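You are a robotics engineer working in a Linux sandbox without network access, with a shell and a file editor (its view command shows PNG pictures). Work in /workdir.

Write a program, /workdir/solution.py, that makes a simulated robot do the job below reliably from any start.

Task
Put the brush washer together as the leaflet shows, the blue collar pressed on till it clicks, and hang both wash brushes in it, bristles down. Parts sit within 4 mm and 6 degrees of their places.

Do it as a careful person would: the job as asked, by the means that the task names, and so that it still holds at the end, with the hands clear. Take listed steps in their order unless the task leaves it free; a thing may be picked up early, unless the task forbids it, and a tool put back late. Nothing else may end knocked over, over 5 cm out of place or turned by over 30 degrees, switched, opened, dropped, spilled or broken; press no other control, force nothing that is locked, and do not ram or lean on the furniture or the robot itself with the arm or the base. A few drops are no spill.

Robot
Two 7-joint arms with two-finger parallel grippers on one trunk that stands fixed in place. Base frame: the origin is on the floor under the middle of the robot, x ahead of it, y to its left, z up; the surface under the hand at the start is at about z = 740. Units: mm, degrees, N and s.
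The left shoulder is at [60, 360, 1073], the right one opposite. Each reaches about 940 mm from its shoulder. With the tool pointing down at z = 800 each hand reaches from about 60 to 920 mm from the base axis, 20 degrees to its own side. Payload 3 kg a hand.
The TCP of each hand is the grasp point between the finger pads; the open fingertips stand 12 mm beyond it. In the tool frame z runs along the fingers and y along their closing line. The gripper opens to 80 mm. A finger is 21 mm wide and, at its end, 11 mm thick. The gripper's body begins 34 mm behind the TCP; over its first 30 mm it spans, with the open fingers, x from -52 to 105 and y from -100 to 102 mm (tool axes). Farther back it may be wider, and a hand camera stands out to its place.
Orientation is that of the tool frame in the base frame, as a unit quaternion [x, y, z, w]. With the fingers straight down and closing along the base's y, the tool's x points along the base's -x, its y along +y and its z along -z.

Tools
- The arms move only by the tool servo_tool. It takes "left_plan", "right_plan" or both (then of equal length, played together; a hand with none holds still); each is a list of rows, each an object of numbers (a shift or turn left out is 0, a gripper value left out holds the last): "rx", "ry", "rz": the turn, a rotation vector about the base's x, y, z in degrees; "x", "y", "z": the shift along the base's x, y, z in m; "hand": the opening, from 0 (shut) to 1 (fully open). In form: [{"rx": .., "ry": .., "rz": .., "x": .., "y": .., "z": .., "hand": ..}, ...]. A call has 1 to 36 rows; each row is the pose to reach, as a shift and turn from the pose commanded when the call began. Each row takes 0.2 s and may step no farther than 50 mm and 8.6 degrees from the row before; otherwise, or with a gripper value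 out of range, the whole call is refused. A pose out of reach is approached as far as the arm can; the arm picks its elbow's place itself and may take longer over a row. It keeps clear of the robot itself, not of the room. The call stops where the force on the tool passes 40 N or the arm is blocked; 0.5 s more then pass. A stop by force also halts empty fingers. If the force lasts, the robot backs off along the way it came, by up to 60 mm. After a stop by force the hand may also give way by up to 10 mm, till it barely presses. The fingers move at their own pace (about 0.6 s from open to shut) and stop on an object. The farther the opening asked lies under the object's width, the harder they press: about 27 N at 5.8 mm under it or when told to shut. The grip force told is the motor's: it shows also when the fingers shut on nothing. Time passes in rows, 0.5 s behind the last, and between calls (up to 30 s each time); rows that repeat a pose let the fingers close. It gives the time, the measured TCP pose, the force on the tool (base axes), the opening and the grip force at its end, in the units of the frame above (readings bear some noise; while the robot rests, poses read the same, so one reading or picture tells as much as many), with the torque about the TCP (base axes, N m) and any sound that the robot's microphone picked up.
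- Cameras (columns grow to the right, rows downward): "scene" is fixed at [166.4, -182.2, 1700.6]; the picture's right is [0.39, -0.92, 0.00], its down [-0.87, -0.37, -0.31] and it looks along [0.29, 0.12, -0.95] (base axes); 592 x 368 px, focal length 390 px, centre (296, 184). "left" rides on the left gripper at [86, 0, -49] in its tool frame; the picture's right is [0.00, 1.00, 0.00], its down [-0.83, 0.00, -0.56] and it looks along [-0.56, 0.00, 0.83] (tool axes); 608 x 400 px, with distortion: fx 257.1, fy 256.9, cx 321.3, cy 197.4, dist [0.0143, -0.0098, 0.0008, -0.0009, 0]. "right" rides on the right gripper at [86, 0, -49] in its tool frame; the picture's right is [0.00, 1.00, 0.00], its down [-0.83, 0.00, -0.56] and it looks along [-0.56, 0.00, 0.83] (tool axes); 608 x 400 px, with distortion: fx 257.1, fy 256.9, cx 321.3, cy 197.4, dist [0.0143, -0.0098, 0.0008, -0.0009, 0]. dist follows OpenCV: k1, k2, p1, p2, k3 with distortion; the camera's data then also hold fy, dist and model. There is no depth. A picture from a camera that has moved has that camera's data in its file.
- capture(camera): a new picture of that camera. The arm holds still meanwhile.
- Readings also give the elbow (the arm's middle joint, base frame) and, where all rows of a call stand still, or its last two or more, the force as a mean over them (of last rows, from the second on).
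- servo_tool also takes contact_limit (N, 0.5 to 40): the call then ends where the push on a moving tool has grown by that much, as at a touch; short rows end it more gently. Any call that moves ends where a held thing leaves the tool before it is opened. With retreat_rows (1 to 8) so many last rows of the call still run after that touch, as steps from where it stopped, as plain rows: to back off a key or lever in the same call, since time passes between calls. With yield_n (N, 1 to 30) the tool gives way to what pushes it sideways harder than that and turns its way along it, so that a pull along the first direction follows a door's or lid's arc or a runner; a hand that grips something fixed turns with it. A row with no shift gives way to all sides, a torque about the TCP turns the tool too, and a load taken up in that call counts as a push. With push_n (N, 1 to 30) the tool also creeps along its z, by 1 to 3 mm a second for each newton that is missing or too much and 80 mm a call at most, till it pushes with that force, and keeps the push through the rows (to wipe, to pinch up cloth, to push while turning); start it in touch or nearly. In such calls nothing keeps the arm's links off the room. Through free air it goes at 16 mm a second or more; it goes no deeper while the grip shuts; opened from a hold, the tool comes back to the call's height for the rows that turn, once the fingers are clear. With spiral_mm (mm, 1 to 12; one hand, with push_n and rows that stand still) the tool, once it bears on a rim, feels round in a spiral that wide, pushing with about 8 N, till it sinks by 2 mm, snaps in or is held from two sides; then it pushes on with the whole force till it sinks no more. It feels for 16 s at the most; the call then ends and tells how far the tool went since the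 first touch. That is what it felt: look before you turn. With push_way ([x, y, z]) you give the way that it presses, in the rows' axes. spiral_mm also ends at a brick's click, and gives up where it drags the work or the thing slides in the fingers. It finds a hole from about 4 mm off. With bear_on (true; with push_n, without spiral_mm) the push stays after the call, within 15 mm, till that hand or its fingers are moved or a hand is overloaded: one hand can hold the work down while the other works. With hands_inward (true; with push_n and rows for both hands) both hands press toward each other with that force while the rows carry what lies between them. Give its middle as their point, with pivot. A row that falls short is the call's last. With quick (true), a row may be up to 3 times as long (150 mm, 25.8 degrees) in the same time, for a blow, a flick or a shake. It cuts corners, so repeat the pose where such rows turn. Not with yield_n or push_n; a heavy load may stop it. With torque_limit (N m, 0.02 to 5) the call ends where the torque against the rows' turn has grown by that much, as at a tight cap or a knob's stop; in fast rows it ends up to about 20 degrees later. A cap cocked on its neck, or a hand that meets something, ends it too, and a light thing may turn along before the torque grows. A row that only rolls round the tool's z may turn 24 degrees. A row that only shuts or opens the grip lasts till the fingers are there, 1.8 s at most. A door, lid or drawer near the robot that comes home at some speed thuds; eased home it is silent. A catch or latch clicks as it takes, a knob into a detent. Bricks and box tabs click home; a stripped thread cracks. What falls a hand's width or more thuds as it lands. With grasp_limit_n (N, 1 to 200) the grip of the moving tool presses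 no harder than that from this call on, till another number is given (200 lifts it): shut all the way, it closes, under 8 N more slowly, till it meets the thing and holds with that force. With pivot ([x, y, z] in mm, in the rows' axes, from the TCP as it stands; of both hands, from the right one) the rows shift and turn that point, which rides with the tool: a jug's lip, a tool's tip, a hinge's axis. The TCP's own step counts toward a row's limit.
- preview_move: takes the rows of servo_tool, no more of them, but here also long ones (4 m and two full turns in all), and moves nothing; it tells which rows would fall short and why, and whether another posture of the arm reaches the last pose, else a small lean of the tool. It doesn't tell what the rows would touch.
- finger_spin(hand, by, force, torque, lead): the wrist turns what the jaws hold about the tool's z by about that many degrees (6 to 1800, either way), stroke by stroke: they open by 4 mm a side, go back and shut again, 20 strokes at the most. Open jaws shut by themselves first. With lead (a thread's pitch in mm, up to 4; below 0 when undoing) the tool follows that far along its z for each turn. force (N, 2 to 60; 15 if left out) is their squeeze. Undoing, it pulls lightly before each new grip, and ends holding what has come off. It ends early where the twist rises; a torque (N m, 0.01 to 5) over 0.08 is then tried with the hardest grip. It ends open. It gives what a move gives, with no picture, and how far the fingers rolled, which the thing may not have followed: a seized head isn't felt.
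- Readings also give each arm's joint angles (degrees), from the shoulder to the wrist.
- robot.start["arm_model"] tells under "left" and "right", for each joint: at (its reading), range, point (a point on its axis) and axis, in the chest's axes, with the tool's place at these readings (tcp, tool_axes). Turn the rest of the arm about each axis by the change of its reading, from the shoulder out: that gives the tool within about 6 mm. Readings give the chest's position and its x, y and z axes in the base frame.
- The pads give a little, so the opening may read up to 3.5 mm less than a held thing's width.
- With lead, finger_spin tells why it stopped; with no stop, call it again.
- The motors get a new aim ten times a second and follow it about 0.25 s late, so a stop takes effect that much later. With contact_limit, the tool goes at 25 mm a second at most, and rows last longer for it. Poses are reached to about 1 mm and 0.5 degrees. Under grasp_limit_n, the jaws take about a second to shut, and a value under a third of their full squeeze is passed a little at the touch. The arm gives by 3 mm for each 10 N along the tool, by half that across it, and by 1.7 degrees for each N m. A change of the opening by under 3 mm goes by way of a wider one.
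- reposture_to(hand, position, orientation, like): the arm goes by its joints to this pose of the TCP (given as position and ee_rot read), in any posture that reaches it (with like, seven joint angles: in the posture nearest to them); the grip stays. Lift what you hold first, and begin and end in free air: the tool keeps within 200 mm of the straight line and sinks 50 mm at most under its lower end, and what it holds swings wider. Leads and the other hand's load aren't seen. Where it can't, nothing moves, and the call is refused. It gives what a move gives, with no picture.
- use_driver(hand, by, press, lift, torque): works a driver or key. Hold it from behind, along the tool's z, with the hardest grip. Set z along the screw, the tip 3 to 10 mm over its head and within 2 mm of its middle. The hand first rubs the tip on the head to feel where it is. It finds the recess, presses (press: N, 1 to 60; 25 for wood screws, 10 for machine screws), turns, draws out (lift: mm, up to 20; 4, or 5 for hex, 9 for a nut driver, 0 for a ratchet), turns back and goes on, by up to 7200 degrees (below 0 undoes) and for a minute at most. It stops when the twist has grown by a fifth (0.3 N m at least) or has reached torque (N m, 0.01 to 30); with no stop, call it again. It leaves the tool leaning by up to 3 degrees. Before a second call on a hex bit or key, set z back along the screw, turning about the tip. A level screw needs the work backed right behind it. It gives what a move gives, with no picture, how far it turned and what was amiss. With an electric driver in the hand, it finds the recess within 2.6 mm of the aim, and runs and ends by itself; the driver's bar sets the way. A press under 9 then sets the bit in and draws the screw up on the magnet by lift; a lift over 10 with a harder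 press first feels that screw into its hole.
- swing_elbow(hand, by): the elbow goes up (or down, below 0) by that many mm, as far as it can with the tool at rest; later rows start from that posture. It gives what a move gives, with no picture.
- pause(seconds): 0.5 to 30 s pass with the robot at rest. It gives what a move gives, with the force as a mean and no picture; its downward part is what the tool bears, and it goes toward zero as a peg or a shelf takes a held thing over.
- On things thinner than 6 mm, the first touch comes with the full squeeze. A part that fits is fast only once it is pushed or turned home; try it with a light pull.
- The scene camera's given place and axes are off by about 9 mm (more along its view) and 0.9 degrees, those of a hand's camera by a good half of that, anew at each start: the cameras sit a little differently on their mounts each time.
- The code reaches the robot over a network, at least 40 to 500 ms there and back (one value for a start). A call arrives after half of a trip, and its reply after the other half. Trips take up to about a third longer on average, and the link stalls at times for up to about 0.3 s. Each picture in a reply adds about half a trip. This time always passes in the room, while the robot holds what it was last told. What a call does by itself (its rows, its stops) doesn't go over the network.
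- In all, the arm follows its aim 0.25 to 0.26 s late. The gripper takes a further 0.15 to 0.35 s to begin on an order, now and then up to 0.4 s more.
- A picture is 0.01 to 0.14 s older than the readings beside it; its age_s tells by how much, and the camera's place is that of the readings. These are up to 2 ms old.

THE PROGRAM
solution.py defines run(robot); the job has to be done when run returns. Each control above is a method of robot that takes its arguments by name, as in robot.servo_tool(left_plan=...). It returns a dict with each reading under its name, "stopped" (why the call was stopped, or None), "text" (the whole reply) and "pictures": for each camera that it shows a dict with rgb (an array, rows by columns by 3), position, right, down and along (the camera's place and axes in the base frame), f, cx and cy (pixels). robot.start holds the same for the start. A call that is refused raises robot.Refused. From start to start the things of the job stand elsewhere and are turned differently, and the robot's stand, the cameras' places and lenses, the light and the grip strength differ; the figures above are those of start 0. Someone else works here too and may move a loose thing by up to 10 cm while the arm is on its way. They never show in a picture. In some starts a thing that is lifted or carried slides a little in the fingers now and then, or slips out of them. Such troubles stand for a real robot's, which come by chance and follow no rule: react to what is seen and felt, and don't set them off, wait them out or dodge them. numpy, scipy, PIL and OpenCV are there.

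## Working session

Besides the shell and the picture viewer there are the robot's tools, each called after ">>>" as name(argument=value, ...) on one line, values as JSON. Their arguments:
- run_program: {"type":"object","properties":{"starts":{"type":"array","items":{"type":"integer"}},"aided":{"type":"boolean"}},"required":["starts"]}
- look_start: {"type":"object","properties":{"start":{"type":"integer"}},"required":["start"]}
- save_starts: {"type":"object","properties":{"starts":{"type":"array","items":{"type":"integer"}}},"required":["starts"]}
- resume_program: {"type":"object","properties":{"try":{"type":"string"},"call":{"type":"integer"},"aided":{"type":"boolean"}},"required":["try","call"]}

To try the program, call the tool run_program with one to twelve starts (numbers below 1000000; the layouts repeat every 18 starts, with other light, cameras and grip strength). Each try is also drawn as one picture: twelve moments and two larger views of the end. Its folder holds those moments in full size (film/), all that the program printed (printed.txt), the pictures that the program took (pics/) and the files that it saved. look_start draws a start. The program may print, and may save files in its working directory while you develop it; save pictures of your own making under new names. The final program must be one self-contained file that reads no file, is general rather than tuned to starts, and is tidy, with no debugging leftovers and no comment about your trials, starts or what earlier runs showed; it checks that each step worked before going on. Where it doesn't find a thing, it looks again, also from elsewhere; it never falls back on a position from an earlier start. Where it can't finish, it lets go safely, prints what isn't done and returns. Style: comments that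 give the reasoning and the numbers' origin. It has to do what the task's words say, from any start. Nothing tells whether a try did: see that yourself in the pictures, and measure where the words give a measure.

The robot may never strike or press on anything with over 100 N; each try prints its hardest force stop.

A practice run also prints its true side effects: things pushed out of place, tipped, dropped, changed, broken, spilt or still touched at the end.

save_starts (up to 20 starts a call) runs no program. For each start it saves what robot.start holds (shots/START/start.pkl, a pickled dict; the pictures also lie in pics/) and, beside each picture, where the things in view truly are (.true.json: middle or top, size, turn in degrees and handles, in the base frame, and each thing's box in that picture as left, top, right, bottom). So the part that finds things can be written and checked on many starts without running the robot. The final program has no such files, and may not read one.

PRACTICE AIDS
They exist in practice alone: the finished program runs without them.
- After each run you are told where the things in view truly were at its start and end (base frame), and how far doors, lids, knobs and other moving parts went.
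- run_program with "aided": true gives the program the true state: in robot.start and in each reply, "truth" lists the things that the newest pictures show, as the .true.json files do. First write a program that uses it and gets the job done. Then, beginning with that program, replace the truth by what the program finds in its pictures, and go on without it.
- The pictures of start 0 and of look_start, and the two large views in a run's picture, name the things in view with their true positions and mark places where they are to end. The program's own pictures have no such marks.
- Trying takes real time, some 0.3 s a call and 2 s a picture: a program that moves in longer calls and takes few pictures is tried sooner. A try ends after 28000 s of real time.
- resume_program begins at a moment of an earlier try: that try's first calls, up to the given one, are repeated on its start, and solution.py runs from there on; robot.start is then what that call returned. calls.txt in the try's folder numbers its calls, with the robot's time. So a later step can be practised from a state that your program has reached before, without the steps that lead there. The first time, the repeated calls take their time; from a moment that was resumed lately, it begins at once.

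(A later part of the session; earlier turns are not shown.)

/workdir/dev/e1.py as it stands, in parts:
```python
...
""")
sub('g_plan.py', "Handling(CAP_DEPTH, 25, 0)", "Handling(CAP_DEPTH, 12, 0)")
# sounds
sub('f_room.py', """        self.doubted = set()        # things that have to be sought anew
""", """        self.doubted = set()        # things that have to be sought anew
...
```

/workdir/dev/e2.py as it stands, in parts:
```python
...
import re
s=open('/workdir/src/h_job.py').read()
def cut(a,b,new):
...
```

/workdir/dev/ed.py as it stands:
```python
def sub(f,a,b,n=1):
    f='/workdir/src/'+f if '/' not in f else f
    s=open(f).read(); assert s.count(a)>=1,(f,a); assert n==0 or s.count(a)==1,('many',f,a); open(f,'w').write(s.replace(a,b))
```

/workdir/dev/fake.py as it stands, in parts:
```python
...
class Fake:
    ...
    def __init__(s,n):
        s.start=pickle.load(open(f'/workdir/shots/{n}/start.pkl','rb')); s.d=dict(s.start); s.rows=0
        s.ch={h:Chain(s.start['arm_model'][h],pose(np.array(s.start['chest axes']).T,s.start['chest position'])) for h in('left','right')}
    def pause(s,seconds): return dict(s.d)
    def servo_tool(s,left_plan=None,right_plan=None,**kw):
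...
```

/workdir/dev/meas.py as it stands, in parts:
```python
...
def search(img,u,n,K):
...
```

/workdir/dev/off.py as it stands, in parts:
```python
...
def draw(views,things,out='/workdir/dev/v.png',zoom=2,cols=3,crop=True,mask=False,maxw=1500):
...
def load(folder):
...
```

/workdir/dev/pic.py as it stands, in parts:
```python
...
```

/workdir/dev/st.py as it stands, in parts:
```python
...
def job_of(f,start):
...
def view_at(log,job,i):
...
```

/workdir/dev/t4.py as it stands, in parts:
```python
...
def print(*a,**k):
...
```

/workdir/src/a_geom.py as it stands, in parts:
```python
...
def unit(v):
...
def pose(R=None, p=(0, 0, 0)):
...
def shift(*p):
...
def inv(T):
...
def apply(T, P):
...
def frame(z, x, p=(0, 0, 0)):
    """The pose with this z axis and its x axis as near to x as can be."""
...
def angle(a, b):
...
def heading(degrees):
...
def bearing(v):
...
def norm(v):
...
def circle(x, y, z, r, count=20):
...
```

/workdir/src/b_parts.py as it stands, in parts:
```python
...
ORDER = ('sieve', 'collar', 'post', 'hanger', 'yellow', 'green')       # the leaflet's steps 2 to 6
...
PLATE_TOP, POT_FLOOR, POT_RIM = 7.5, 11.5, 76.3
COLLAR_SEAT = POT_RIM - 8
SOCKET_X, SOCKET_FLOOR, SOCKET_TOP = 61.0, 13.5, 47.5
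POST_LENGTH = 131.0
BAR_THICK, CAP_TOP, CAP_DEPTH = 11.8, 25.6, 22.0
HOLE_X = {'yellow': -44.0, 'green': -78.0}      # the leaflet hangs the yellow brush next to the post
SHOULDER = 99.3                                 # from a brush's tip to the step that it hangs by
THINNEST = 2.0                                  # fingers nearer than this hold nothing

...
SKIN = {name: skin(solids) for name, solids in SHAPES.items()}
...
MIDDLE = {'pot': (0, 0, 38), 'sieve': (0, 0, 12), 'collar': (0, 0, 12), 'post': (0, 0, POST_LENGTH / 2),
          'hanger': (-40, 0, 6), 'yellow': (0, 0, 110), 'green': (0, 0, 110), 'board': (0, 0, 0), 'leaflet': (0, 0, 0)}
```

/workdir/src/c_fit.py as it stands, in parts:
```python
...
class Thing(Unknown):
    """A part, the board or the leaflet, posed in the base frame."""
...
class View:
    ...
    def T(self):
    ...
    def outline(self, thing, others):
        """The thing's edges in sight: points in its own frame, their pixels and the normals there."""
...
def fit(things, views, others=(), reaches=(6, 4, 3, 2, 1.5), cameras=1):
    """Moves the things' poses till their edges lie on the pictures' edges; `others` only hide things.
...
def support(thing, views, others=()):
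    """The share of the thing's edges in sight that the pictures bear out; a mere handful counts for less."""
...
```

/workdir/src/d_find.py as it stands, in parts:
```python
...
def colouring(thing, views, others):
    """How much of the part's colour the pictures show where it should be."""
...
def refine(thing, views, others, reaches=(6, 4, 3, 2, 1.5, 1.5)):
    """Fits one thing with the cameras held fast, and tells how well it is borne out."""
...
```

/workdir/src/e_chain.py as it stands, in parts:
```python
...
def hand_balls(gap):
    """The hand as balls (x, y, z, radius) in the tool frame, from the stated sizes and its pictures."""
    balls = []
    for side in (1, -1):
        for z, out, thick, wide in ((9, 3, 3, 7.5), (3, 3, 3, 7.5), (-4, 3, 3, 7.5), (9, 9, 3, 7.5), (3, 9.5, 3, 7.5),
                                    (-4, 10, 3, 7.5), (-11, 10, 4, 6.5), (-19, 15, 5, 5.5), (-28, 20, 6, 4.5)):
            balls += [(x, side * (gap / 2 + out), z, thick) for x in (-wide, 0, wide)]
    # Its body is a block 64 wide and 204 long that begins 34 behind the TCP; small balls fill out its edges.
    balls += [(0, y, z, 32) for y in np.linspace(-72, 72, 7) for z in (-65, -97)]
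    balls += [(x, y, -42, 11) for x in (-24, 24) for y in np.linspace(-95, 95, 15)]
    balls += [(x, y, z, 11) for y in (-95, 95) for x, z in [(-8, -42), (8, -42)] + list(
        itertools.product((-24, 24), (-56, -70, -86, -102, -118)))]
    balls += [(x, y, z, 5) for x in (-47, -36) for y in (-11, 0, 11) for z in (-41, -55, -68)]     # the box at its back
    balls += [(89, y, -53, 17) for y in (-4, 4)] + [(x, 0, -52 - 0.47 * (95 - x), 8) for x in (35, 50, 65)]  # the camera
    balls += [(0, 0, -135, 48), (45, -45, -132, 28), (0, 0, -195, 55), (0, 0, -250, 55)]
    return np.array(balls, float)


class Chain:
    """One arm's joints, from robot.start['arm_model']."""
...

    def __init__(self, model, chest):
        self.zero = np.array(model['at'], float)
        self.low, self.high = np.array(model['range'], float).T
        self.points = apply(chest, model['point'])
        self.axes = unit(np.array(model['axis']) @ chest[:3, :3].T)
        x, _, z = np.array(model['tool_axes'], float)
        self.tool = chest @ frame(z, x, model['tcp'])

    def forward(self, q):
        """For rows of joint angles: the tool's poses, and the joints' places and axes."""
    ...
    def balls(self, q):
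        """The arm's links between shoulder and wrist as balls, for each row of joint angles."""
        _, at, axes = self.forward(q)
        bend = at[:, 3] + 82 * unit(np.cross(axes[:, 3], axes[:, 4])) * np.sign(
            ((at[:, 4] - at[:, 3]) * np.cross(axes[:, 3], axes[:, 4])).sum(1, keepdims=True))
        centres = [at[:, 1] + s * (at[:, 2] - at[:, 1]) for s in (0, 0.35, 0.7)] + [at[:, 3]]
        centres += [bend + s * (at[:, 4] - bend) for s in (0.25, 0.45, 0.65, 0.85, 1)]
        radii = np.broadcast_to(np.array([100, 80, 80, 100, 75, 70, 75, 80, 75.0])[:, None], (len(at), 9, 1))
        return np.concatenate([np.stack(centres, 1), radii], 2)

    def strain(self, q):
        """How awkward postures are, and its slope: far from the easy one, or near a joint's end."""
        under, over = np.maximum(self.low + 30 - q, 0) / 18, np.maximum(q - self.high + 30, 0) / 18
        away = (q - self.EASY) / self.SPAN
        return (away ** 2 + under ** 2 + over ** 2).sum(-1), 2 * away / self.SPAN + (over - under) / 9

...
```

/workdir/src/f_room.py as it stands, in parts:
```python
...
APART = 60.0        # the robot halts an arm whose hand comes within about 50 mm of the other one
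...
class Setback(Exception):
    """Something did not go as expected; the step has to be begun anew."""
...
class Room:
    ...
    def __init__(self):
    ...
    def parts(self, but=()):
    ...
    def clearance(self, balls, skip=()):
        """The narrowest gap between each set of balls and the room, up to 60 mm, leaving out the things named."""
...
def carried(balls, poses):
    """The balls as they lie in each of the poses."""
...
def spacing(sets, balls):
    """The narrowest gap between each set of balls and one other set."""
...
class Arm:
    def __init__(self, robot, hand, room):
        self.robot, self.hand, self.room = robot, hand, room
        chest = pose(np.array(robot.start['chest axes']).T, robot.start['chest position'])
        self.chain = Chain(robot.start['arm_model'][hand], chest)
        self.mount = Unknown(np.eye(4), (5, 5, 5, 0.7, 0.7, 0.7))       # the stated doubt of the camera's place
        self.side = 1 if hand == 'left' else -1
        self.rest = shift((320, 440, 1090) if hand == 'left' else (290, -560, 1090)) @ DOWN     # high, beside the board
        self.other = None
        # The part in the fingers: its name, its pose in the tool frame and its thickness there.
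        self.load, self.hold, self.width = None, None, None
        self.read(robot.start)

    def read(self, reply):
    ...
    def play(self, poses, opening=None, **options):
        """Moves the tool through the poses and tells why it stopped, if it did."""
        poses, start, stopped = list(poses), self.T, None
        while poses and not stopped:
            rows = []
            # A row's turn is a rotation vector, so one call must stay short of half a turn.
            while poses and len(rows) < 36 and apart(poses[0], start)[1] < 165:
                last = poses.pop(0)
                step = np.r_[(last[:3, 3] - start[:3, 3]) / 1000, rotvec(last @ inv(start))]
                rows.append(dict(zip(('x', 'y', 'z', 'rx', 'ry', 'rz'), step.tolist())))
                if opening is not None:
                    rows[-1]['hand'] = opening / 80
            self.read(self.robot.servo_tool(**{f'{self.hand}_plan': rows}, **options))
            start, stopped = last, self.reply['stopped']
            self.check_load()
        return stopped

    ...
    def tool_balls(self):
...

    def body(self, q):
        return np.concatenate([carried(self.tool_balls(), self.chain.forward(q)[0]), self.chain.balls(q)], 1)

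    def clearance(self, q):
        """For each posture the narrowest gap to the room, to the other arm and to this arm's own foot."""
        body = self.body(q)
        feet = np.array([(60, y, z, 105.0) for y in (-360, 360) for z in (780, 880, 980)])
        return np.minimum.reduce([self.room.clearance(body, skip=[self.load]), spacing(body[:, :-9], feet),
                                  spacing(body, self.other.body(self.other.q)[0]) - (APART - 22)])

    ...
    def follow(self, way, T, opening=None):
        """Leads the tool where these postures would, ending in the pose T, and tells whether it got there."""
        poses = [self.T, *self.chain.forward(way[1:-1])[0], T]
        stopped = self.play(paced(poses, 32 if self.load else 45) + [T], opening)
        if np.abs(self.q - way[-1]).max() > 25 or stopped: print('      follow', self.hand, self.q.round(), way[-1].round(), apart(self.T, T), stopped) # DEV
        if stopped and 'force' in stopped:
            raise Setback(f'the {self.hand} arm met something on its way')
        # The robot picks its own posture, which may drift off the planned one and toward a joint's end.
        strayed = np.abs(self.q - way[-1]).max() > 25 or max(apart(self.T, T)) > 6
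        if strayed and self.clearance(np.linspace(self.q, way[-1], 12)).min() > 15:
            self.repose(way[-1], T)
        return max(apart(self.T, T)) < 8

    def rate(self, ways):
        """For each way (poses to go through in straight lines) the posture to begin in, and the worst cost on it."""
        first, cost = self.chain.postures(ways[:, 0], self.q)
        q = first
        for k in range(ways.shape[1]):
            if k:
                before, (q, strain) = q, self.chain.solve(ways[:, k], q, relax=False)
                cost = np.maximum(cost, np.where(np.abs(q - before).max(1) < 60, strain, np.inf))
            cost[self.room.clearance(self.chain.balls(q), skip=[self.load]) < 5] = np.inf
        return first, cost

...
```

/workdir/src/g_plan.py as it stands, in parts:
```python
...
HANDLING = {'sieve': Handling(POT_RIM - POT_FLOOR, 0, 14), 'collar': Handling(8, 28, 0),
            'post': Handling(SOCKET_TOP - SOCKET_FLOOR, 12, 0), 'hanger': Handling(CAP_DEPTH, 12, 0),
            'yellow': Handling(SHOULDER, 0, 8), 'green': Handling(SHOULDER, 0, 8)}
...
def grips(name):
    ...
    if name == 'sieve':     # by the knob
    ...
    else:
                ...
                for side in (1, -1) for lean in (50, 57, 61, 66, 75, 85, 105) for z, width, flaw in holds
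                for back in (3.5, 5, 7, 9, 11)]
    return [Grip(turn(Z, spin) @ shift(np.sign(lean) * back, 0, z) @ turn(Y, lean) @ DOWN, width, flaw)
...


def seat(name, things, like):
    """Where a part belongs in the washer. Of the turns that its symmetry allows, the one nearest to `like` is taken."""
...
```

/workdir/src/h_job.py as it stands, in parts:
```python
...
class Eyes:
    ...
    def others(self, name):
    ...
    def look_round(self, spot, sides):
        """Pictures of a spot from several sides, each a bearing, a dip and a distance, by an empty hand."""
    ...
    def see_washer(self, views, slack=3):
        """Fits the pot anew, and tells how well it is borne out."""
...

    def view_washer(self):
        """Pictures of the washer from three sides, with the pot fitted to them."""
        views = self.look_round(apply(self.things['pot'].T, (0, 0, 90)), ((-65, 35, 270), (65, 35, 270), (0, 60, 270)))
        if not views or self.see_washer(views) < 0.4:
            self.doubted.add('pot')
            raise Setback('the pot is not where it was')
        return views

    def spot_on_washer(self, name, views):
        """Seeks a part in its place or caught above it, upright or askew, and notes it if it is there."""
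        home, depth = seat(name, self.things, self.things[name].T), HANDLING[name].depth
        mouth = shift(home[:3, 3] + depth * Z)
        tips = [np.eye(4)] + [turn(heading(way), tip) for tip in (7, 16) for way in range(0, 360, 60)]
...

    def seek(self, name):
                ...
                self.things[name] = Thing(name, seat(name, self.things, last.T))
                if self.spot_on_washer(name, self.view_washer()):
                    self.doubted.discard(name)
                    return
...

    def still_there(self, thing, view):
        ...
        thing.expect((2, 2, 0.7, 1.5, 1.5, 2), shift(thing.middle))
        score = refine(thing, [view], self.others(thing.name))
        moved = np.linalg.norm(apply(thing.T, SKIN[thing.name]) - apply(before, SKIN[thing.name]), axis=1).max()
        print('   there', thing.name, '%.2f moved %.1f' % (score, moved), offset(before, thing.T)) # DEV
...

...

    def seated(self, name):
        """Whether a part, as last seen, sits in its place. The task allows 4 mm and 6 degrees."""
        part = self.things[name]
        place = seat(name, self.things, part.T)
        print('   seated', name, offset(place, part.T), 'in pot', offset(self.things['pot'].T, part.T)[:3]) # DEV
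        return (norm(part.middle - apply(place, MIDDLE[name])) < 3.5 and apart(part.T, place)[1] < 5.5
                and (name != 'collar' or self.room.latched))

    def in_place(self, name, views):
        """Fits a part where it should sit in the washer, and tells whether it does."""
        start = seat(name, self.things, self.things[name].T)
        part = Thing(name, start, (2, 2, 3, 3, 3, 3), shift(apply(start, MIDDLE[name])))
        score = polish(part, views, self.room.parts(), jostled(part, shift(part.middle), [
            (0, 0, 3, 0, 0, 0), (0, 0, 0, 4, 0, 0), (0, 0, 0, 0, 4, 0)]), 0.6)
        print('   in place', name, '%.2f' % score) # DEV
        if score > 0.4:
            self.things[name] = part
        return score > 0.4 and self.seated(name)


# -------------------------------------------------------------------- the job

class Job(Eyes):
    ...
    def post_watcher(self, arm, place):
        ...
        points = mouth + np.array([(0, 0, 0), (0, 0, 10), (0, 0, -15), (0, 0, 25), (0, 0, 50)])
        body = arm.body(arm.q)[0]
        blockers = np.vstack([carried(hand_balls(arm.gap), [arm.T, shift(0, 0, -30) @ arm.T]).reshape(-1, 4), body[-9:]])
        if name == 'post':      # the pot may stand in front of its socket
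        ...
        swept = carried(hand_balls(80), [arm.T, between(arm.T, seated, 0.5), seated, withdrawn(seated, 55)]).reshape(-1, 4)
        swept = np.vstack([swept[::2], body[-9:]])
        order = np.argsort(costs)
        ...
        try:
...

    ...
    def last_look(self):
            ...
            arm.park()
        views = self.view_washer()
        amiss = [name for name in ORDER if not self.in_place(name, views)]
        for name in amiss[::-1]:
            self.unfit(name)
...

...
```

```bash
cd /workdir/dev; export OMP_NUM_THREADS=1; python pic.py /workdir/runs/016_start20 0.8 3 213 215 217; python - <<'EOF'
from st import *
log=load('/workdir/runs/016_start25')
job=job_of('/workdir/runs/016_start25/state_131.pkl',7)
a=job.arms[0]; chest=pose(np.array(log[0][2]['chest axes']).T,log[0][2]['chest position']); a.chain=Chain(log[0][2]['arm_model']['left'],chest)
for i in (135,197,198):
    a.read(log[i][2]); T,at,ax=a.chain.forward(a.q)
    print(i,'tool',T[0,:3,3],a.T[:3,3]); 
    for k in range(3,7): print('  joint',k+1,at[0,k],ax[0,k])
    b=a.chain.balls(a.q)[0]; print([round(float(job.room.clearance(x[None,None],skip=['yellow','green'])[0])) for x in b])
    h=job.things['hanger']; P=apply(h.T,SKIN['hanger']); 
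    F=frame(ax[0,5],ax[0,4],at[0,5]); Q=apply(inv(F),P); print('hanger in wrist frame (x=forearm axis,z=j6 axis)',Q[np.argsort(np.linalg.norm(Q,axis=1))[:3]], Q.min(0),Q.max(0))
    if i>190:
        y=job_of('/workdir/runs/016_start25/state_193.pkl',7).things['yellow']; print('yellow top',apply(inv(F),apply(y.T,(0,0,188))))
EOF
```

```text
135 tool [540.97  -3.82 812.99] [540.6  -4.7 812.9]
  joint 4 [ 255.42  234.56 1302.66] [ 0.56  0.83 -0.02]
  joint 5 [ 462.23   87.38 1002.93] [-0.38  0.28  0.88]
  joint 6 [ 462.23   87.38 1002.93] [ 0.9  -0.09  0.42]
  joint 7 [499.09  -2.08 903.79] [-0.42  0.02  0.91]
[60, 60, 60, 60, 60, 60, 60, 60, 44]
hanger in wrist frame (x=forearm axis,z=j6 axis) [[ -99.14  -32.59  -57.85]
 [-101.03  -35.1   -52.92]
 [ -97.25  -30.08  -62.77]] [-111.43  -58.51 -146.07] [-51.91   5.09 -52.16]
197 tool [466.35 -69.3  773.55] [465.9 -69.1 773.6]
  joint 4 [ 229.81  177.64 1284.12] [0.73 0.68 0.  ]
  joint 5 [397.38   1.64 975.56] [-0.3   0.32  0.9 ]
  joint 6 [397.38   1.64 975.56] [ 0.65 -0.62  0.44]
  joint 7 [411.04 -68.49 856.86] [-0.55  0.01  0.83]
[60, 60, 60, 60, 60, 60, 60, 60, 36]
hanger in wrist frame (x=forearm axis,z=j6 axis) [[-36.81 -43.85 -94.73]
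 [-35.15 -37.99 -97.98]
 [-37.92 -47.75 -92.56]] [ -81.33 -127.86 -126.23] [-28.47 -33.93 -58.64]
yellow top [ 22.28 -84.21 -48.  ]
198 tool [464.05 -71.01 774.  ] [464.3 -70.5 773.9]
  joint 4 [ 228.92  177.32 1284.56] [0.73 0.68 0.  ]
  joint 5 [395.87   0.73 975.99] [-0.3   0.32  0.9 ]
  joint 6 [395.87   0.73 975.99] [ 0.64 -0.63  0.44]
  joint 7 [408.66 -69.47 857.24] [-0.55  0.02  0.83]
[60, 60, 60, 60, 60, 60, 60, 60, 36]
hanger in wrist frame (x=forearm axis,z=j6 axis) [[-37.31 -44.32 -95.11]
 [-35.65 -38.42 -98.28]
 [-38.41 -48.25 -92.99]] [ -81.72 -128.65 -126.65] [-28.96 -34.27 -59.97]
yellow top [ 21.85 -85.22 -48.93]
```

View /workdir/dev/v.png

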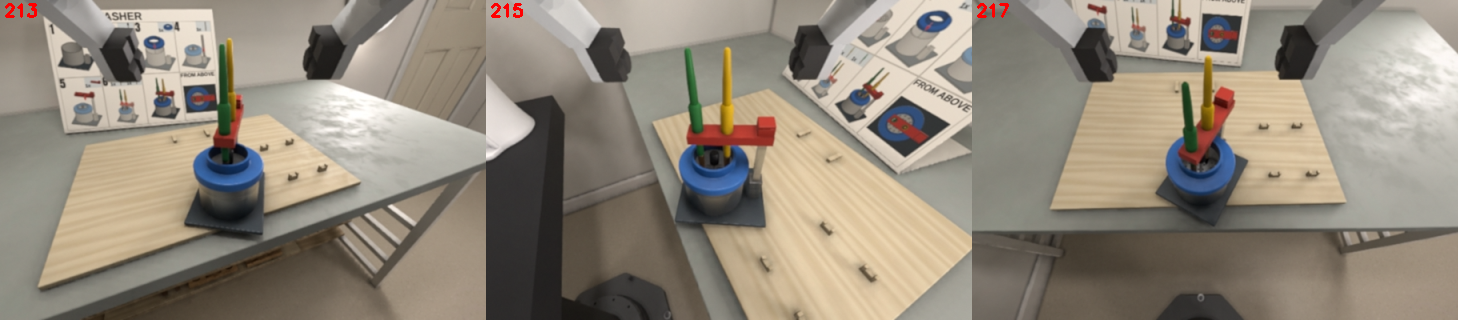

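```bash
cd /workdir/dev; export OMP_NUM_THREADS=1; grep -n -B3 "yellow is not where" /workdir/runs/016_start20/printed.txt | cut -c1-200; grep -v "^   hover\|^   there\|follow\|^   held\|watcher\|in place\|seated" /workdir/runs/016_start22/printed.txt | cut -c1-150 | sed -n 9,70p
cat > e3.py <<'EOF'
s=open('/workdir/src/e_chain.py').read()
a=s.index("        centres = [at[:, 1] + s *"); b=s.index("    def strain(")
s=s[:a]+'''        balls = [(at[:, 1] + s * (at[:, 2] - at[:, 1]), r) for s, r in ((0, 100), (0.35, 80), (0.7, 80))] + [(at[:, 3], 100)]
        balls += [(bend + s * (at[:, 4] - bend), 72) for s in (0.25, 0.45, 0.65, 0.85, 1)]
        # The forearm passes beside the wrist, and reaches 135 mm out along its cross axis.
        balls += [(at[:, 5] + back * axes[:, 4] - out * axes[:, 5], r) for back, out, r in (
            (0, 45, 66), (0, 85, 66), (60, 85, 55), (120, 72, 52), (180, 45, 58))]
        return np.stack([np.column_stack([centre, np.full(len(at), r)]) for centre, r in balls], 1)

'''+s[b:]
open('/workdir/src/e_chain.py','w').write(s)
EOF
python e3.py; python - <<'EOF'
from off import *
ims=[]
for n in (0,3,7,9):
    S=pickle.load(open(f'/workdir/shots/{n}/start.pkl','rb')); p=S['pictures']['scene']; im=np.ascontiguousarray(p['rgb'][:,:,::-1])
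    C=frame(p['along'],p['right'],p['position'])
    for h in ('left','right'):
        ch=Chain(S['arm_model'][h],pose(np.array(S['chest axes']).T,S['chest position'])); b=ch.balls(np.array(S[h+'_joint angles']))[0]
        for k,x in enumerate(b):
            c=apply(inv(C),x[:3])
            if c[2]>100 and k>=7: cv2.circle(im,(int(c[0]/c[2]*p['f']+p['cx']),int(c[1]/c[2]*p['f']+p['cy'])),int(x[3]*p['f']/c[2]),(0,0,255) if k>=9 else (0,200,0),1)
    ims.append(im)
H=min(i.shape[0] for i in ims); W=min(i.shape[1] for i in ims); ims=[i[:H,:W] for i in ims]
cv2.imwrite('v.png',np.vstack([np.hstack(ims[:2]),np.hstack(ims[2:])]))
EOF
```

```text
83-      follow left [-36.  44.  47. 123.   6.  25. -98.] [   8.   31.    4.  119.   54.   39. -128.] (0.8458675049749701, 0.20605992489268862) None
84-   there yellow 0.76 moved 1.8 [-0.38 -0.17  1.11  0.04 -0.32  0.  ]
85-   there yellow 0.10 moved 1.2 [ 0.49  0.25  1.11  0.1  -0.28 -0.  ]
86:yellow: the yellow is not where it was
-- call 24 clock 35.9 cpu 54 []
   plan sieve right cost 2.4 grip at [ 0.  0. 77.] along [ 0.  0. -1.] x [-0. -1.  0.]
   gap 12.4 miss [-0.45 -0.05 -0.22  0.13  0.05 -0.13] [ 0.2  0.1 -0.1]
-- call 35 clock 114.1 cpu 66 []
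   lowered h 0.4 off [-0.37 -1.04  0.    0.01  0.28 -0.  ] F [ 0.2 -0.6  0.7] tq [ 0.02 -0.04  0.01] gap 12.4 {'stopped in row 6 (right hand)': "the f
-- call 49 clock 114.1 cpu 69 ['sieve']
   plan collar left cost 2.3 grip at [ 0.  0. 25.] along [ 0.  0. -1.] x [0.5  0.87 0.  ]
   gap 57.4 miss [-0.1   0.74 -0.37  0.14 -0.16  0.06] [-0.05  0.05  0.17]
      heard thud
      lost: stopped in row 9 (left hand): the held thing left the tool; the commanded pose is now the measured one 0.0 [654.8 238.2 936.5] {'heard': '
collar: the collar has slipped out of the fingers
!! setback at call 58 [('left', None, 0.0, array([654.8, 238.2, 936.5])), ('right', None, 24.0, array([ 290.2, -559.6, 1089.4]))] {'collar'}
-- call 59 clock 161.6 cpu 75 ['sieve']
   spot collar 0.85 (array([686.32, 270.18, 761.48]), array([0., 0., 1.]))
   plan collar left cost 2.2 grip at [ 0.  0. 25.] along [ 0.  0. -1.] x [-0.94  0.34  0.  ]
   gap 58.1 miss [ 0.22 -0.38 -0.88 -0.04 -0.17  0.51] [0.02 0.05 0.14]
-- call 76 clock 198.1 cpu 88 ['sieve']
      heard snap
   lowered h -0.2 off [-0.49 -0.06  0.    0.04  0.12 -0.  ] F [-0.3 -1.2 -1.6] tq [-0.01  0.01  0.02] gap 58.1 {'heard': 'snap', 'stopped in row 4 (le
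-- call 93 clock 221.3 cpu 91 ['sieve', 'collar']
   plan post left cost 5.0 grip at [ 5. -0. 86.] along [-0.84  0.   -0.54] x [ 0.54 -0.   -0.84]
   gap 9.0 miss [-0.38  1.18 -0.87 -0.02  1.29 -0.39] [ 0.05 -0.04  0.32]
-- call 105 clock 253.7 cpu 101 ['sieve', 'collar']
   lowered h 1.2 off [-0.11 -0.35  0.   -0.05  0.02 -0.08] F [0.3 0.  0.5] tq [0.   0.01 0.03] gap 9.0 {'stopped in row 5 (left hand)': "the force on 
   pressed h 1.1 off [-0.02 -0.32  0.   -0.05  0.02 -0.08] F [-0.2  0.   0.7] tq [-0.04  0.04  0.  ] gap 9.0 {'stopped in row 6 (left hand)': "the for
-- call 123 clock 280.4 cpu 104 ['sieve', 'collar', 'post']
   plan hanger right cost 2.8 grip at [ 0.  0. 25.] along [ 0.  0. -1.] x [-1.  0.  0.]
   gap 18.6 miss [ 0.11  0.03  0.74  0.53  0.2  -0.08] [-0.04  0.03  0.82]
      lost: stopped in row 6 (right hand): the held thing left the tool; the commanded pose is now the measured one 0.1 [663.4  -9.3 874.2] {'stopped 
hanger: the hanger has slipped out of the fingers
!! setback at call 132 [('left', None, 22.0, array([ 319.9,  439.8, 1090.1])), ('right', None, 0.1, array([663.4,  -9.3, 874.2]))] {'hanger'}
-- call 133 clock 290.3 cpu 108 ['sieve', 'collar', 'post']
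   spot hanger 0.77 (array([720.05, -58.56, 755.58]), array([-0.01, -0.02,  1.  ]))
   plan hanger right cost 2.6 grip at [ 0.  0. 25.] along [ 0.  0. -1.] x [-1.  0.  0.]
   gap 18.7 miss [-0.17 -0.15  0.21  0.67 -0.   -0.08] [-0.19 -0.1   0.04]
-- call 151 clock 357.8 cpu 118 ['sieve', 'collar', 'post']
   lowered h 0.6 off [ 1.06  0.9  -0.    0.2   0.08 -0.01] F [ 0.79 -0.49  4.25] tq [ 0.   -0.01  0.03] gap 18.7 {'stopped in row 6 (right hand)': "th
-- call 162 clock 357.8 cpu 120 ['sieve', 'collar', 'post', 'hanger']
   plan yellow right cost 12.0 grip at [ -6.89   1.22 121.  ] along [ 0.95 -0.17  0.26] x [-0.25  0.04  0.97]
   plan yellow left cost 11.6 grip at [-3.5  0.  38. ] along [ 1.    0.   -0.09] x [-0.09  0.   -1.  ]
   gap 7.1 miss [-1.04 -0.6  -0.23  0.01 -0.5   0.5 ] [ 0.06 -0.1  -0.15]
   spot yellow 0.75 (array([692.53, 256.77, 757.08]), array([-0.07, -1.  , -0.  ]))
   plan yellow left cost 6.1 grip at [-11.   0. 121.] along [ 0.84  0.   -0.54] x [-0.54  0.   -0.84]
   gap 13.0 miss [ 1.42 -0.16  0.58  0.14  0.43 -0.27] [-0.09  0.24  0.2 ]
-- call 191 clock 456.7 cpu 153 ['sieve', 'collar', 'post', 'hanger']
   lowered h -0.5 off [-0.47  0.53  0.    0.46  0.04 -0.  ] F [-0.3 -0.4  1.8] tq [0.01 0.02 0.02] gap 13.0 {'stopped in row 8 (left hand)': "the forc
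-- call 205 clock 483.8 cpu 155 ['sieve', 'collar', 'post', 'hanger', 'yellow']
   plan green left cost 6.3 grip at [ -3.5   0.  121. ] along [ 0.91 -0.   -0.41] x [ 0.41 -0.    0.91]
   gap 12.9 miss [-0.3  -0.18 -0.16 -0.39 -0.23  0.09] [-0.05 -0.08  0.08]
-- call 217 clock 521.3 cpu 169 ['sieve', 'collar', 'post', 'hanger', 'yellow']
   lowered h 0.0 off [-0.56  0.79  0.   -0.04  0.16  0.  ] F [ 0.93 -1.01  4.33] tq [-0.03 -0.01 -0.02] gap 12.9 {'stopped in row 9 (left hand)': "the
green: the green is not seen in its place
!! setback at call 228 [('left', None, 26.0, array([398.4,  78.7, 927.7])), ('right', None, 79.8, array([ 536.6,  -59.1, 1002.6]))] {'green'}
-- call 228 clock 548.8 cpu 175 ['sieve', 'collar', 'post', 'hanger', 'yellow']
   on washer green 0.83 [ 2.48 -3.03  0.56 -1.2  -1.35 -0.02]
-- call 236 clock 571.1 cpu 179 ['sieve', 'collar', 'post', 'hanger', 'yellow', 'green']
The brush washer is put together, with both brushes in it.
calls 245 pictures 103 real 943 cpu 185
```

View /workdir/dev/v.png

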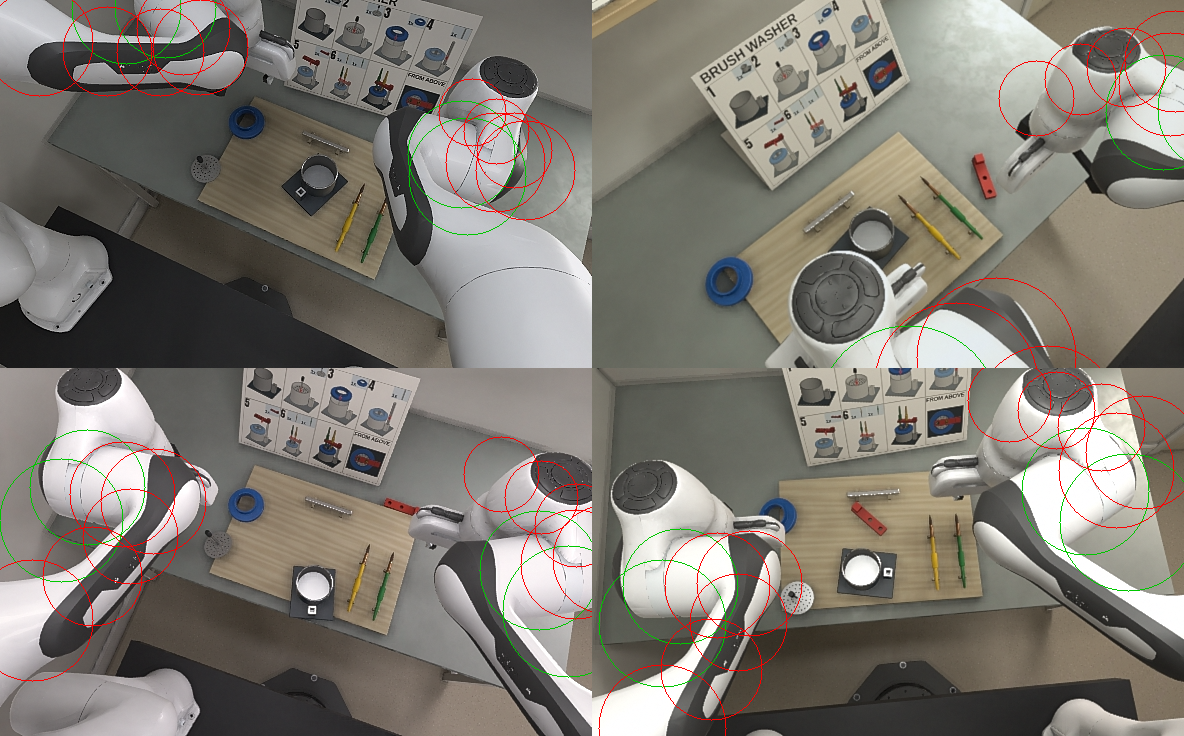

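```bash
cd /workdir/dev; export OMP_NUM_THREADS=1; cat > e4.py <<'EOF'
from ed import sub
sub('e_chain.py', "        _, at, axes = self.forward(q)\n        bend", "        tools, at, axes = self.forward(q)\n        bend")
sub('e_chain.py', """        balls += [(at[:, 5] + back * axes[:, 4] - out * axes[:, 5], r) for back, out, r in (
""", """        forearm, aside = unit(bend - at[:, 5]), unit(np.cross(tools[:, :3, 2], at[:, 6] - at[:, 5]))
        balls += [(at[:, 5] + back * forearm + out * aside, r) for back, out, r in (
""")
sub('f_room.py', """    def body(self, q):
        return np.concatenate([carried(self.tool_balls(), self.chain.forward(q)[0]), self.chain.balls(q)], 1)
""", """    def body(self, q):
        \"\"\"The hand with its load, and the links, as balls for each posture.\"\"\"
        return carried(self.tool_balls(), self.chain.forward(q)[0]), self.chain.balls(q)
""")
sub('f_room.py', """        body = self.body(q)
""", """        hand, links = self.body(q)
        body, other = np.hstack([hand, links]), np.hstack(self.other.body(self.other.q))[0]
""")
sub('f_room.py', """spacing(body[:, :-9], feet),
                                  spacing(body, self.other.body(self.other.q)[0]) - (APART - 22)])""", """spacing(hand, feet),
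                                  spacing(body, other) - (APART - 22)])""")
sub('h_job.py', "        body = arm.body(arm.q)[0]\n", "        links = arm.chain.balls(arm.q)[0]\n")
sub('h_job.py', ".reshape(-1, 4), body[-9:]])", ".reshape(-1, 4), links])")
sub('h_job.py', "swept[::2], body[-9:]]", "swept[::2], links]")
sub('f_room.py', """            start, stopped = last, self.reply['stopped']
""", """            start, stopped = last, self.reply['stopped'] or 'leant on' in self.reply['text'] and 'the arm was blocked'
""")
sub('f_room.py', "if stopped and 'force' in stopped:", "if stopped and re.search('force|blocked', stopped):")
EOF
python e4.py; sed -i "s/def pause(s,seconds): return dict(s.d)/def pause(s,seconds): return dict(s.d)/; s/s.d=dict(s.start); s.rows=0/s.d=dict(s.start,text='',stopped=None); s.rows=0/" fake.py; python - <<'EOF'
from off import *
ims=[]
for n in (0,9):
    S=pickle.load(open(f'/workdir/shots/{n}/start.pkl','rb')); p=S['pictures']['scene']; im=np.ascontiguousarray(p['rgb'][:,:,::-1])
    C=frame(p['along'],p['right'],p['position'])
    for h in ('left','right'):
        ch=Chain(S['arm_model'][h],pose(np.array(S['chest axes']).T,S['chest position'])); b=ch.balls(np.array(S[h+'_joint angles']))[0]
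        for k,x in enumerate(b):
            c=apply(inv(C),x[:3])
            if c[2]>100 and k>=4: cv2.circle(im,(int(c[0]/c[2]*p['f']+p['cx']),int(c[1]/c[2]*p['f']+p['cy'])),int(x[3]*p['f']/c[2]),(0,0,255) if k>=9 else (0,200,0),1)
    ims.append(im)
H=min(i.shape[0] for i in ims); W=min(i.shape[1] for i in ims); ims=[i[:H,:W] for i in ims]
cv2.imwrite('v.png',np.hstack(ims[:2]))
from st import *
log=load('/workdir/runs/016_start25')
job=job_of('/workdir/runs/016_start25/state_131.pkl',7); a=job.arms[0]
a.chain=Chain(log[0][2]['arm_model']['left'],pose(np.array(log[0][2]['chest axes']).T,log[0][2]['chest position']))
for i in (135,197,198):
    a.read(log[i][2]); print(job.room.clearance(a.chain.balls(a.q),skip=['yellow','green']))
EOF
```

```text
[1.97]
[-15.5]
[-14.82]
```

View /workdir/dev/v.png

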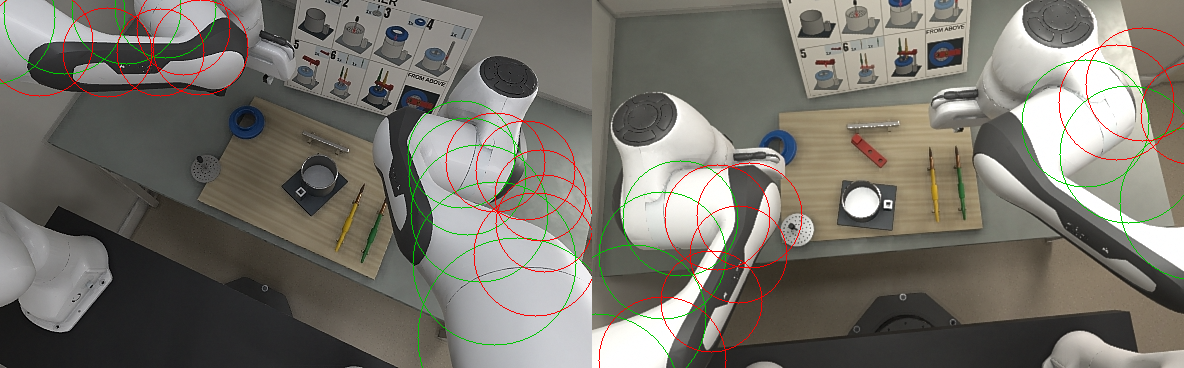

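```bash
cd /workdir/dev; export OMP_NUM_THREADS=1; cat > e5.py <<'EOF'
from ed import sub
sub('e_chain.py', "    def __init__(self, model, chest):\n", "    def __init__(self, model, chest, side):\n        self.side = side        # 1 for the left arm, -1 for its mirror image on the right\n")
sub('e_chain.py', "unit(bend - at[:, 5]), unit(np.cross(", "unit(bend - at[:, 5]), self.side * unit(np.cross(")
sub('e_chain.py', "(0, 45, 66), (0, 85, 66), (60, 85, 55)", "(0, 82, 74), (60, 85, 58)")
sub('e_chain.py', "(45, -45, -132, 28), ", "(45, -45, -132, 28), (45, 45, -132, 28), ")
sub('f_room.py', """        self.chain = Chain(robot.start['arm_model'][hand], chest)
""", """        self.side = 1 if hand == 'left' else -1
        self.chain = Chain(robot.start['arm_model'][hand], chest, self.side)
""")
sub('f_room.py', """        self.side = 1 if hand == 'left' else -1
        self.rest""", """        self.rest""")
sub('f_room.py', "skip=[self.load]) < 5] = np.inf", "skip=[self.load]) < 12] = np.inf")
sub('/workdir/dev/fake.py', "s.start['chest position'])) for h", "s.start['chest position']),1 if h=='left' else -1) for h")
EOF
python e5.py; (python t4.py 0 1 2 3 4 5 6 7 8 > a.log 2>&1 &) ; python t4.py 9 10 11 12 13 14 15 16 17 > b.log 2>&1; sleep 45; cat a.log b.log | grep -v follow | cut -c1-330; python pic.py /workdir/runs/016_start20 1 2 151 153
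```

```text
Still running in the background as job /tmp/bash_jobs.1000/0dee205b6d78 (pid 3743).
```

```bash
cd /workdir/dev; cat /tmp/bash_jobs.1000/0dee205b6d78/stderr | tail -5; cat a.log b.log | grep -v follow | cut -c1-330
```

```text
start 0: sie r 2.0 z77/0 g56/16 | col l 2.6 z24/0 g12/5 | pos l 5.2 z120/57 g3/28 | han r 2.0 z25/0 g13/10 | yel l 4.9 z121/57 g3/8 | gre l 6.1 z121/57 g3/8 | 85s
start 1: sie l 1.5 z76/0 g60/16 | col l 2.7 z24/0 g10/5 | pos r 7.4 z120/61 g3/28 | han l 2.0 z25/0 g13/10 | yel r 5.3 z121/57 g3/8 | gre l 5.4 z121/65 g4/8 | 61s
start 2: sie l 1.5 z77/0 g60/16 | col l 2.1 z25/0 g10/5 | pos r 4.6 z86/57 g3/16 | han r 1.8 z25/0 g19/10 | SHIFT(None) yel r 12.0 z38/84 g5/2 | yel l 6.0 z121/57 g3/7 | gre l 6.0 z121/65 g4/8 | 58s
start 3: sie l 1.5 z76/0 g60/16 | col l 2.7 z24/0 g9/5 | pos l 5.2 z120/57 g3/42 | han r 4.3 z25/0 g13/10 | yel r 5.1 z121/57 g3/8 | gre r 5.2 z121/57 g3/8 | 66s
start 4: sie l 2.1 z77/0 g60/16 | col l 2.1 z24/0 g12/5 | pos l 4.9 z120/57 g3/28 | han l 2.8 z25/0 g13/10 | SHIFT(12) yel l 11.9 z38/84 g5/2 | yel l 6.8 z121/65 g4/7 | gre l 6.1 z121/65 g4/8 | 104s
start 5: sie l 2.2 z77/20 g55/16 | col l 2.1 z25/0 g10/5 | pos r 4.9 z86/57 g3/16 | han r 5.6 z27/15 g14/10 | yel l 6.7 z126/50 g2/12 | gre l 4.4 z121/57 g3/8 | 78s
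start 6: sie l 1.4 z77/0 g60/16 | col l 2.7 z25/0 g11/5 | pos l 5.7 z120/57 g3/28 | han r 3.4 z25/0 g2/10 | yel l 4.8 z121/57 g3/7 | gre l 5.7 z126/57 g3/13 | 85s
start 7: sie l 2.0 z76/0 g57/16 | col l 2.0 z24/0 g12/5 | pos l 5.0 z86/61 g3/6 | han r 5.1 z27/15 g8/10 | SHIFT(None) yel l 11.5 z38/84 g5/2 | yel l 5.5 z121/57 g3/8 | gre r 5.1 z121/57 g3/8 | 112s
start 8: sie l 1.7 z77/0 g55/16 | col l 2.9 z25/0 g12/5 | pos r 4.9 z120/57 g3/42 | han l 2.6 z25/0 g11/10 | yel l 4.8 z121/57 g3/8 | gre l 4.5 z121/57 g3/8 | 87s
start 9: sie l 2.1 z76/20 g41/16 | col l 1.9 z24/0 g12/5 | pos l 5.3 z86/65 g3/15 | han l 2.4 z25/0 g6/10 | yel l 7.3 z120/57 g5/8 | gre l 4.4 z121/57 g3/8 | 93s
start 10: sie l 1.3 z77/0 g60/16 | col l 2.0 z25/0 g12/5 | pos r 5.5 z120/57 g3/28 | han r 2.7 z25/0 g13/10 | yel l 4.6 z121/57 g3/8 | gre l 5.9 z121/65 g4/8 | 60s
start 11: sie r 1.8 z77/0 g60/16 | col l 2.8 z25/0 g10/5 | pos l 4.7 z86/57 g3/16 | han r 2.2 z25/0 g13/10 | yel r 5.0 z121/57 g3/8 | gre r 5.4 z121/57 g3/8 | 48s
start 12: sie l 1.6 z76/0 g60/16 | col l 1.8 z24/0 g12/5 | pos l 5.2 z120/50 g3/28 | han l 2.3 z25/0 g13/10 | yel l 4.6 z121/57 g3/7 | gre r 5.1 z121/57 g3/8 | 66s
start 13: sie l 2.4 z76/20 g55/16 | col l 2.2 z24/0 g9/5 | pos l 4.5 z86/57 g3/16 | han r 2.4 z25/0 g13/10 | SHIFT(11) yel l 11.2 z38/84 g5/2 | yel l 7.1 z121/74 g4/7 | gre r 5.1 z121/57 g3/8 | 112s
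start 14: sie l 1.3 z76/0 g60/16 | col l 2.3 z25/0 g12/5 | pos r 4.9 z86/57 g3/16 | han r 2.2 z25/0 g6/10 | SHIFT(None) yel r 13.3 z38/84 g5/2 | yel l 7.0 z121/57 g3/8 | gre l 4.8 z121/57 g3/8 | 106s
start 15: sie l 1.3 z76/0 g57/16 | col l 2.6 z25/0 g12/5 | pos r 5.3 z86/57 g3/16 | han r 2.5 z25/0 g13/10 | yel l 7.5 z120/57 g5/8 | gre l 4.6 z121/57 g3/8 | 81s
start 16: sie l 1.5 z76/0 g60/16 | col l 2.2 z25/0 g16/5 | pos r 6.1 z120/57 g3/28 | han r 3.4 z25/0 g12/10 | yel r 5.0 z121/57 g3/8 | FAILED green approach the right arm fell short | 79s
start 17: sie l 2.0 z77/0 g55/16 | col l 2.1 z25/0 g12/5 | pos l 4.9 z86/61 g3/15 | han r 2.3 z25/0 g13/10 | yel l 8.8 z177/57 g3/54 | gre l 4.8 z121/57 g3/8 | 84s
```

View /workdir/dev/v.png

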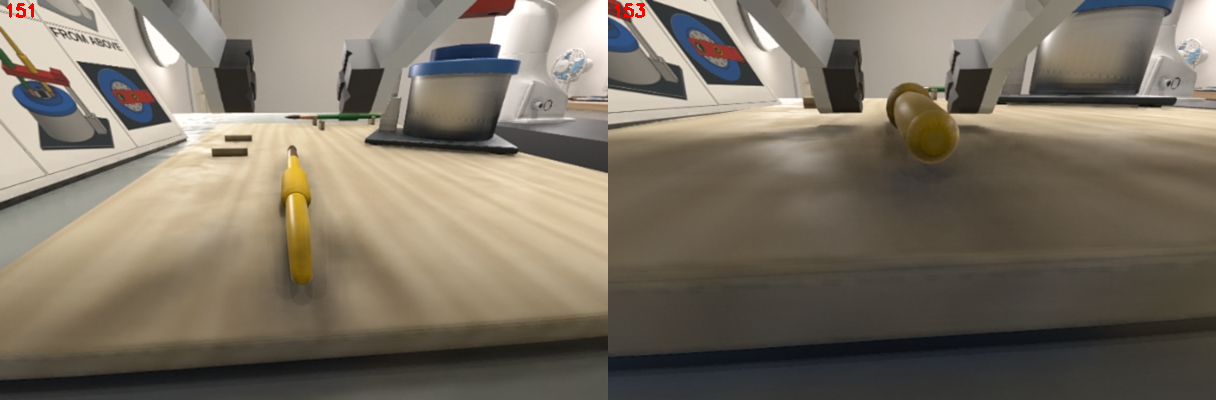

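```bash
cd /workdir/dev; export OMP_NUM_THREADS=1; python - <<'EOF'
from st import *
log=load('/workdir/runs/016_start20')
job=job_of('/workdir/runs/016_start20/state_154.pkl',2)
v=view_at(log,job,153); t=job.things['yellow']; o=job.others('yellow')
print(len(v.outline(t,o)[0]),support(t,[v],o),colouring(t,[v],o), apply(inv(t.T),v.T[:3,3]))
draw([v],[t],zoom=2,cols=1,crop=True,mask=True)
EOF
```

```text
63 0.756052229873618 0.06663640588521957 [ -4.21  -3.72 214.71]
```

View /workdir/dev/v.png

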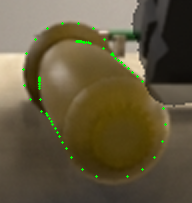

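```bash
cd /workdir/dev; export OMP_NUM_THREADS=1; cat > e6.py <<'EOF'
from ed import sub
s=open('/workdir/src/h_job.py').read()
def cut(a,b,new):
    global s
    i=s.index(a); j=s.index(b,i); s=s[:i]+new+s[j:]
cut("    def view_washer(self):","    def spot_on_washer(", '''    def view_washer(self):
        """Pictures of the washer from above and from sides where the post stands clear, with the pot fitted to them."""
        pot = self.things['pot'].T
        sides = sorted(bearing(pot[:3, :3] @ heading(off)) for off in (60, -60, 120, -120))
        sides = [(toward, 32, 280) for toward in sides if abs(toward) < 115] + [(0, 60, 280)]
        views = self.look_round(apply(pot, (0, 0, 90)), sides)
        if not views or self.see_washer(views) < 0.4:
            self.doubted.add('pot')
            raise Setback('the pot is not where it was')
        return views

''')
cut("    def seated(self, name):","# -------------------------------------------------------------------- the job", '''    def seated(self, name):
        """Whether a part, as last seen, sits in its place. The task allows 4 mm and 6 degrees."""
        T = inv(self.things['pot'].T) @ self.things[name].T
        print('   seated', name, apply(T, MIDDLE[name]) - MIDDLE[name] - PLACE[name], 'tilt %.1f' % angle(T[:3, 2], Z)) # DEV
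        return (norm(apply(T, MIDDLE[name]) - MIDDLE[name] - PLACE[name]) < 3.8 and angle(T[:3, 2], Z) < 5.5
                and (name != 'collar' or self.room.latched))

    def in_place(self, name, views):
        """Whether the pictures show a part in its place. Its joint leaves it little play, save upward."""
        start = seat(name, self.things, self.things[name].T)
        side, tip = {'sieve': (1.5, 1), 'post': (0.2, 0.4)}.get(name, (0.5, 1.2))
        part = Thing(name, start, (side, side, 2, tip, tip, tip), start @ shift(0, 0, HANDLING[name].depth))
        score = refine(part, views, self.room.parts(), (4, 3, 2, 1.5, 1.5))
        print('   in place', name, '%.2f' % score) # DEV
        if score > 0.42:
            self.things[name] = part
        return score > 0.42 and self.seated(name)


''')
s=s.replace("""                if self.spot_on_washer(name, self.view_washer()):
""","""                views = self.view_washer()
                if self.in_place(name, views) or self.spot_on_washer(name, views):
""")
s=s.replace("""        score = refine(thing, [view], self.others(thing.name))
        moved""","""        fit([thing], [view], self.others(thing.name), cameras=0)
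        score = support(thing, [view], self.others(thing.name))     # seen end on, paint looks pale, so only edges count
        moved""")
s=s.replace("""        amiss = [name for name in ORDER if not self.in_place(name, views)]
""","""        amiss = [name for name in ORDER[1:] if not self.in_place(name, views)]      # the collar shuts the sieve in
""")
open('/workdir/src/h_job.py','w').write(s)
sub('b_parts.py', """THINNEST = 2.0 """, """HANGER_SEAT = SOCKET_FLOOR + POST_LENGTH - CAP_DEPTH
PLACE = {'sieve': (0, 0, POT_FLOOR), 'collar': (0, 0, COLLAR_SEAT), 'post': (SOCKET_X, 0, SOCKET_FLOOR),
         'hanger': (SOCKET_X, 0, HANGER_SEAT),
         **{name: (SOCKET_X + x, 0, HANGER_SEAT + BAR_THICK - SHOULDER) for name, x in HOLE_X.items()}}
THINNEST = 2.0 """)
sub('g_plan.py', "for back in (3.5, 5, 7, 9, 11)]", "for back in (3.5, 5, 7, 9, 11, 12.5)]")
EOF
python e6.py; python - <<'EOF'
from st import *
for run,n,st,calls in (('016_start20',2,208,(213,215,217)),('016_start25',7,234,None),('016_start22',4,236,None),('015_start0',0,188,None),('015_start3',3,170,None)):
    log=load('/workdir/runs/'+run)
    job=job_of(f'/workdir/runs/{run}/state_{st}.pkl',n); job.room.latched=True
    calls=calls or [i for i in range(st+1,len(log)) if log[i][0]=='capture'][:3]
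    V=[view_at(log,job,i) for i in calls]; print(run,calls,job.see_washer(V))
    for name in ORDER: job.in_place(name,V)
EOF
```

```text
016_start20 (213, 215, 217) 0.6304975145414349
   in place sieve 0.53
   seated sieve [ 1.16 -0.64  1.25] tilt 0.3
   in place collar 0.73
   seated collar [ 0.06 -0.02 -0.27] tilt 0.4
   in place post 0.55
   seated post [-0.43  0.05  0.01] tilt 0.5
   in place hanger 0.71
   seated hanger [-0.93 -0.21 -0.74] tilt 1.8
   in place yellow 0.75
   seated yellow [-1.43 -0.23 -0.63] tilt 1.8
   in place green 0.75
   seated green [-1.81  0.37 -1.28] tilt 1.8
016_start25 [238, 241, 243] 0.6202800750240085
   in place sieve 0.43
   seated sieve [1.65 0.86 1.15] tilt 0.1
   in place collar 0.76
   seated collar [-0.06 -0.02 -0.01] tilt 0.2
   in place post 0.68
   seated post [-0.4   0.05  0.01] tilt 0.5
   in place hanger 0.75
   seated hanger [-0.96  0.21 -0.38] tilt 1.7
   in place yellow 0.85
   seated yellow [-0.87  0.1  -0.52] tilt 1.8
   in place green 0.81
   seated green [-0.76  0.25 -1.29] tilt 1.7
016_start22 [239, 241, 243] 0.7487405520374083
   in place sieve 0.65
   seated sieve [-0.43 -0.57  0.12] tilt 0.4
   in place collar 0.81
   seated collar [ 0.18  0.17 -0.58] tilt 0.4
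   in place post 0.84
   seated post [-0.31  0.01  0.01] tilt 0.4
   in place hanger 0.83
   seated hanger [-0.64  0.27 -0.93] tilt 1.8
   in place yellow 0.80
   seated yellow [-0.99  0.84 -0.98] tilt 1.7
   in place green 0.83
   seated green [-1.11 -0.68 -1.82] tilt 1.8
015_start0 [193, 196, 198] 0.6597348736895682
   in place sieve 0.49
   seated sieve [ 0.23 -0.18 -0.14] tilt 0.1
   in place collar 0.72
   seated collar [-0.17 -0.13 -1.17] tilt 0.3
   in place post 0.69
   seated post [-0.35 -0.11 -0.  ] tilt 0.4
   in place hanger 0.75
   seated hanger [-0.87  0.25 -1.22] tilt 1.8
   in place yellow 0.80
   seated yellow [-1.84 -0.5  -1.07] tilt 1.7
   in place green 0.82
   seated green [-1.81  1.18 -1.88] tilt 1.7
015_start3 [175, 177, 179] 0.6581584233231661
   in place sieve 0.65
   seated sieve [-0.99  0.89  0.97] tilt 0.2
   in place collar 0.78
   seated collar [ 0.18 -0.18 -0.26] tilt 0.3
   in place post 0.72
   seated post [-0.31 -0.15  0.01] tilt 0.4
   in place hanger 0.75
   seated hanger [-0.73 -0.09 -0.56] tilt 1.8
   in place yellow 0.77
   seated yellow [-0.63 -0.35 -0.65] tilt 1.7
   in place green 0.81
   seated green [-0.83 -0.53 -1.58] tilt 1.6
```

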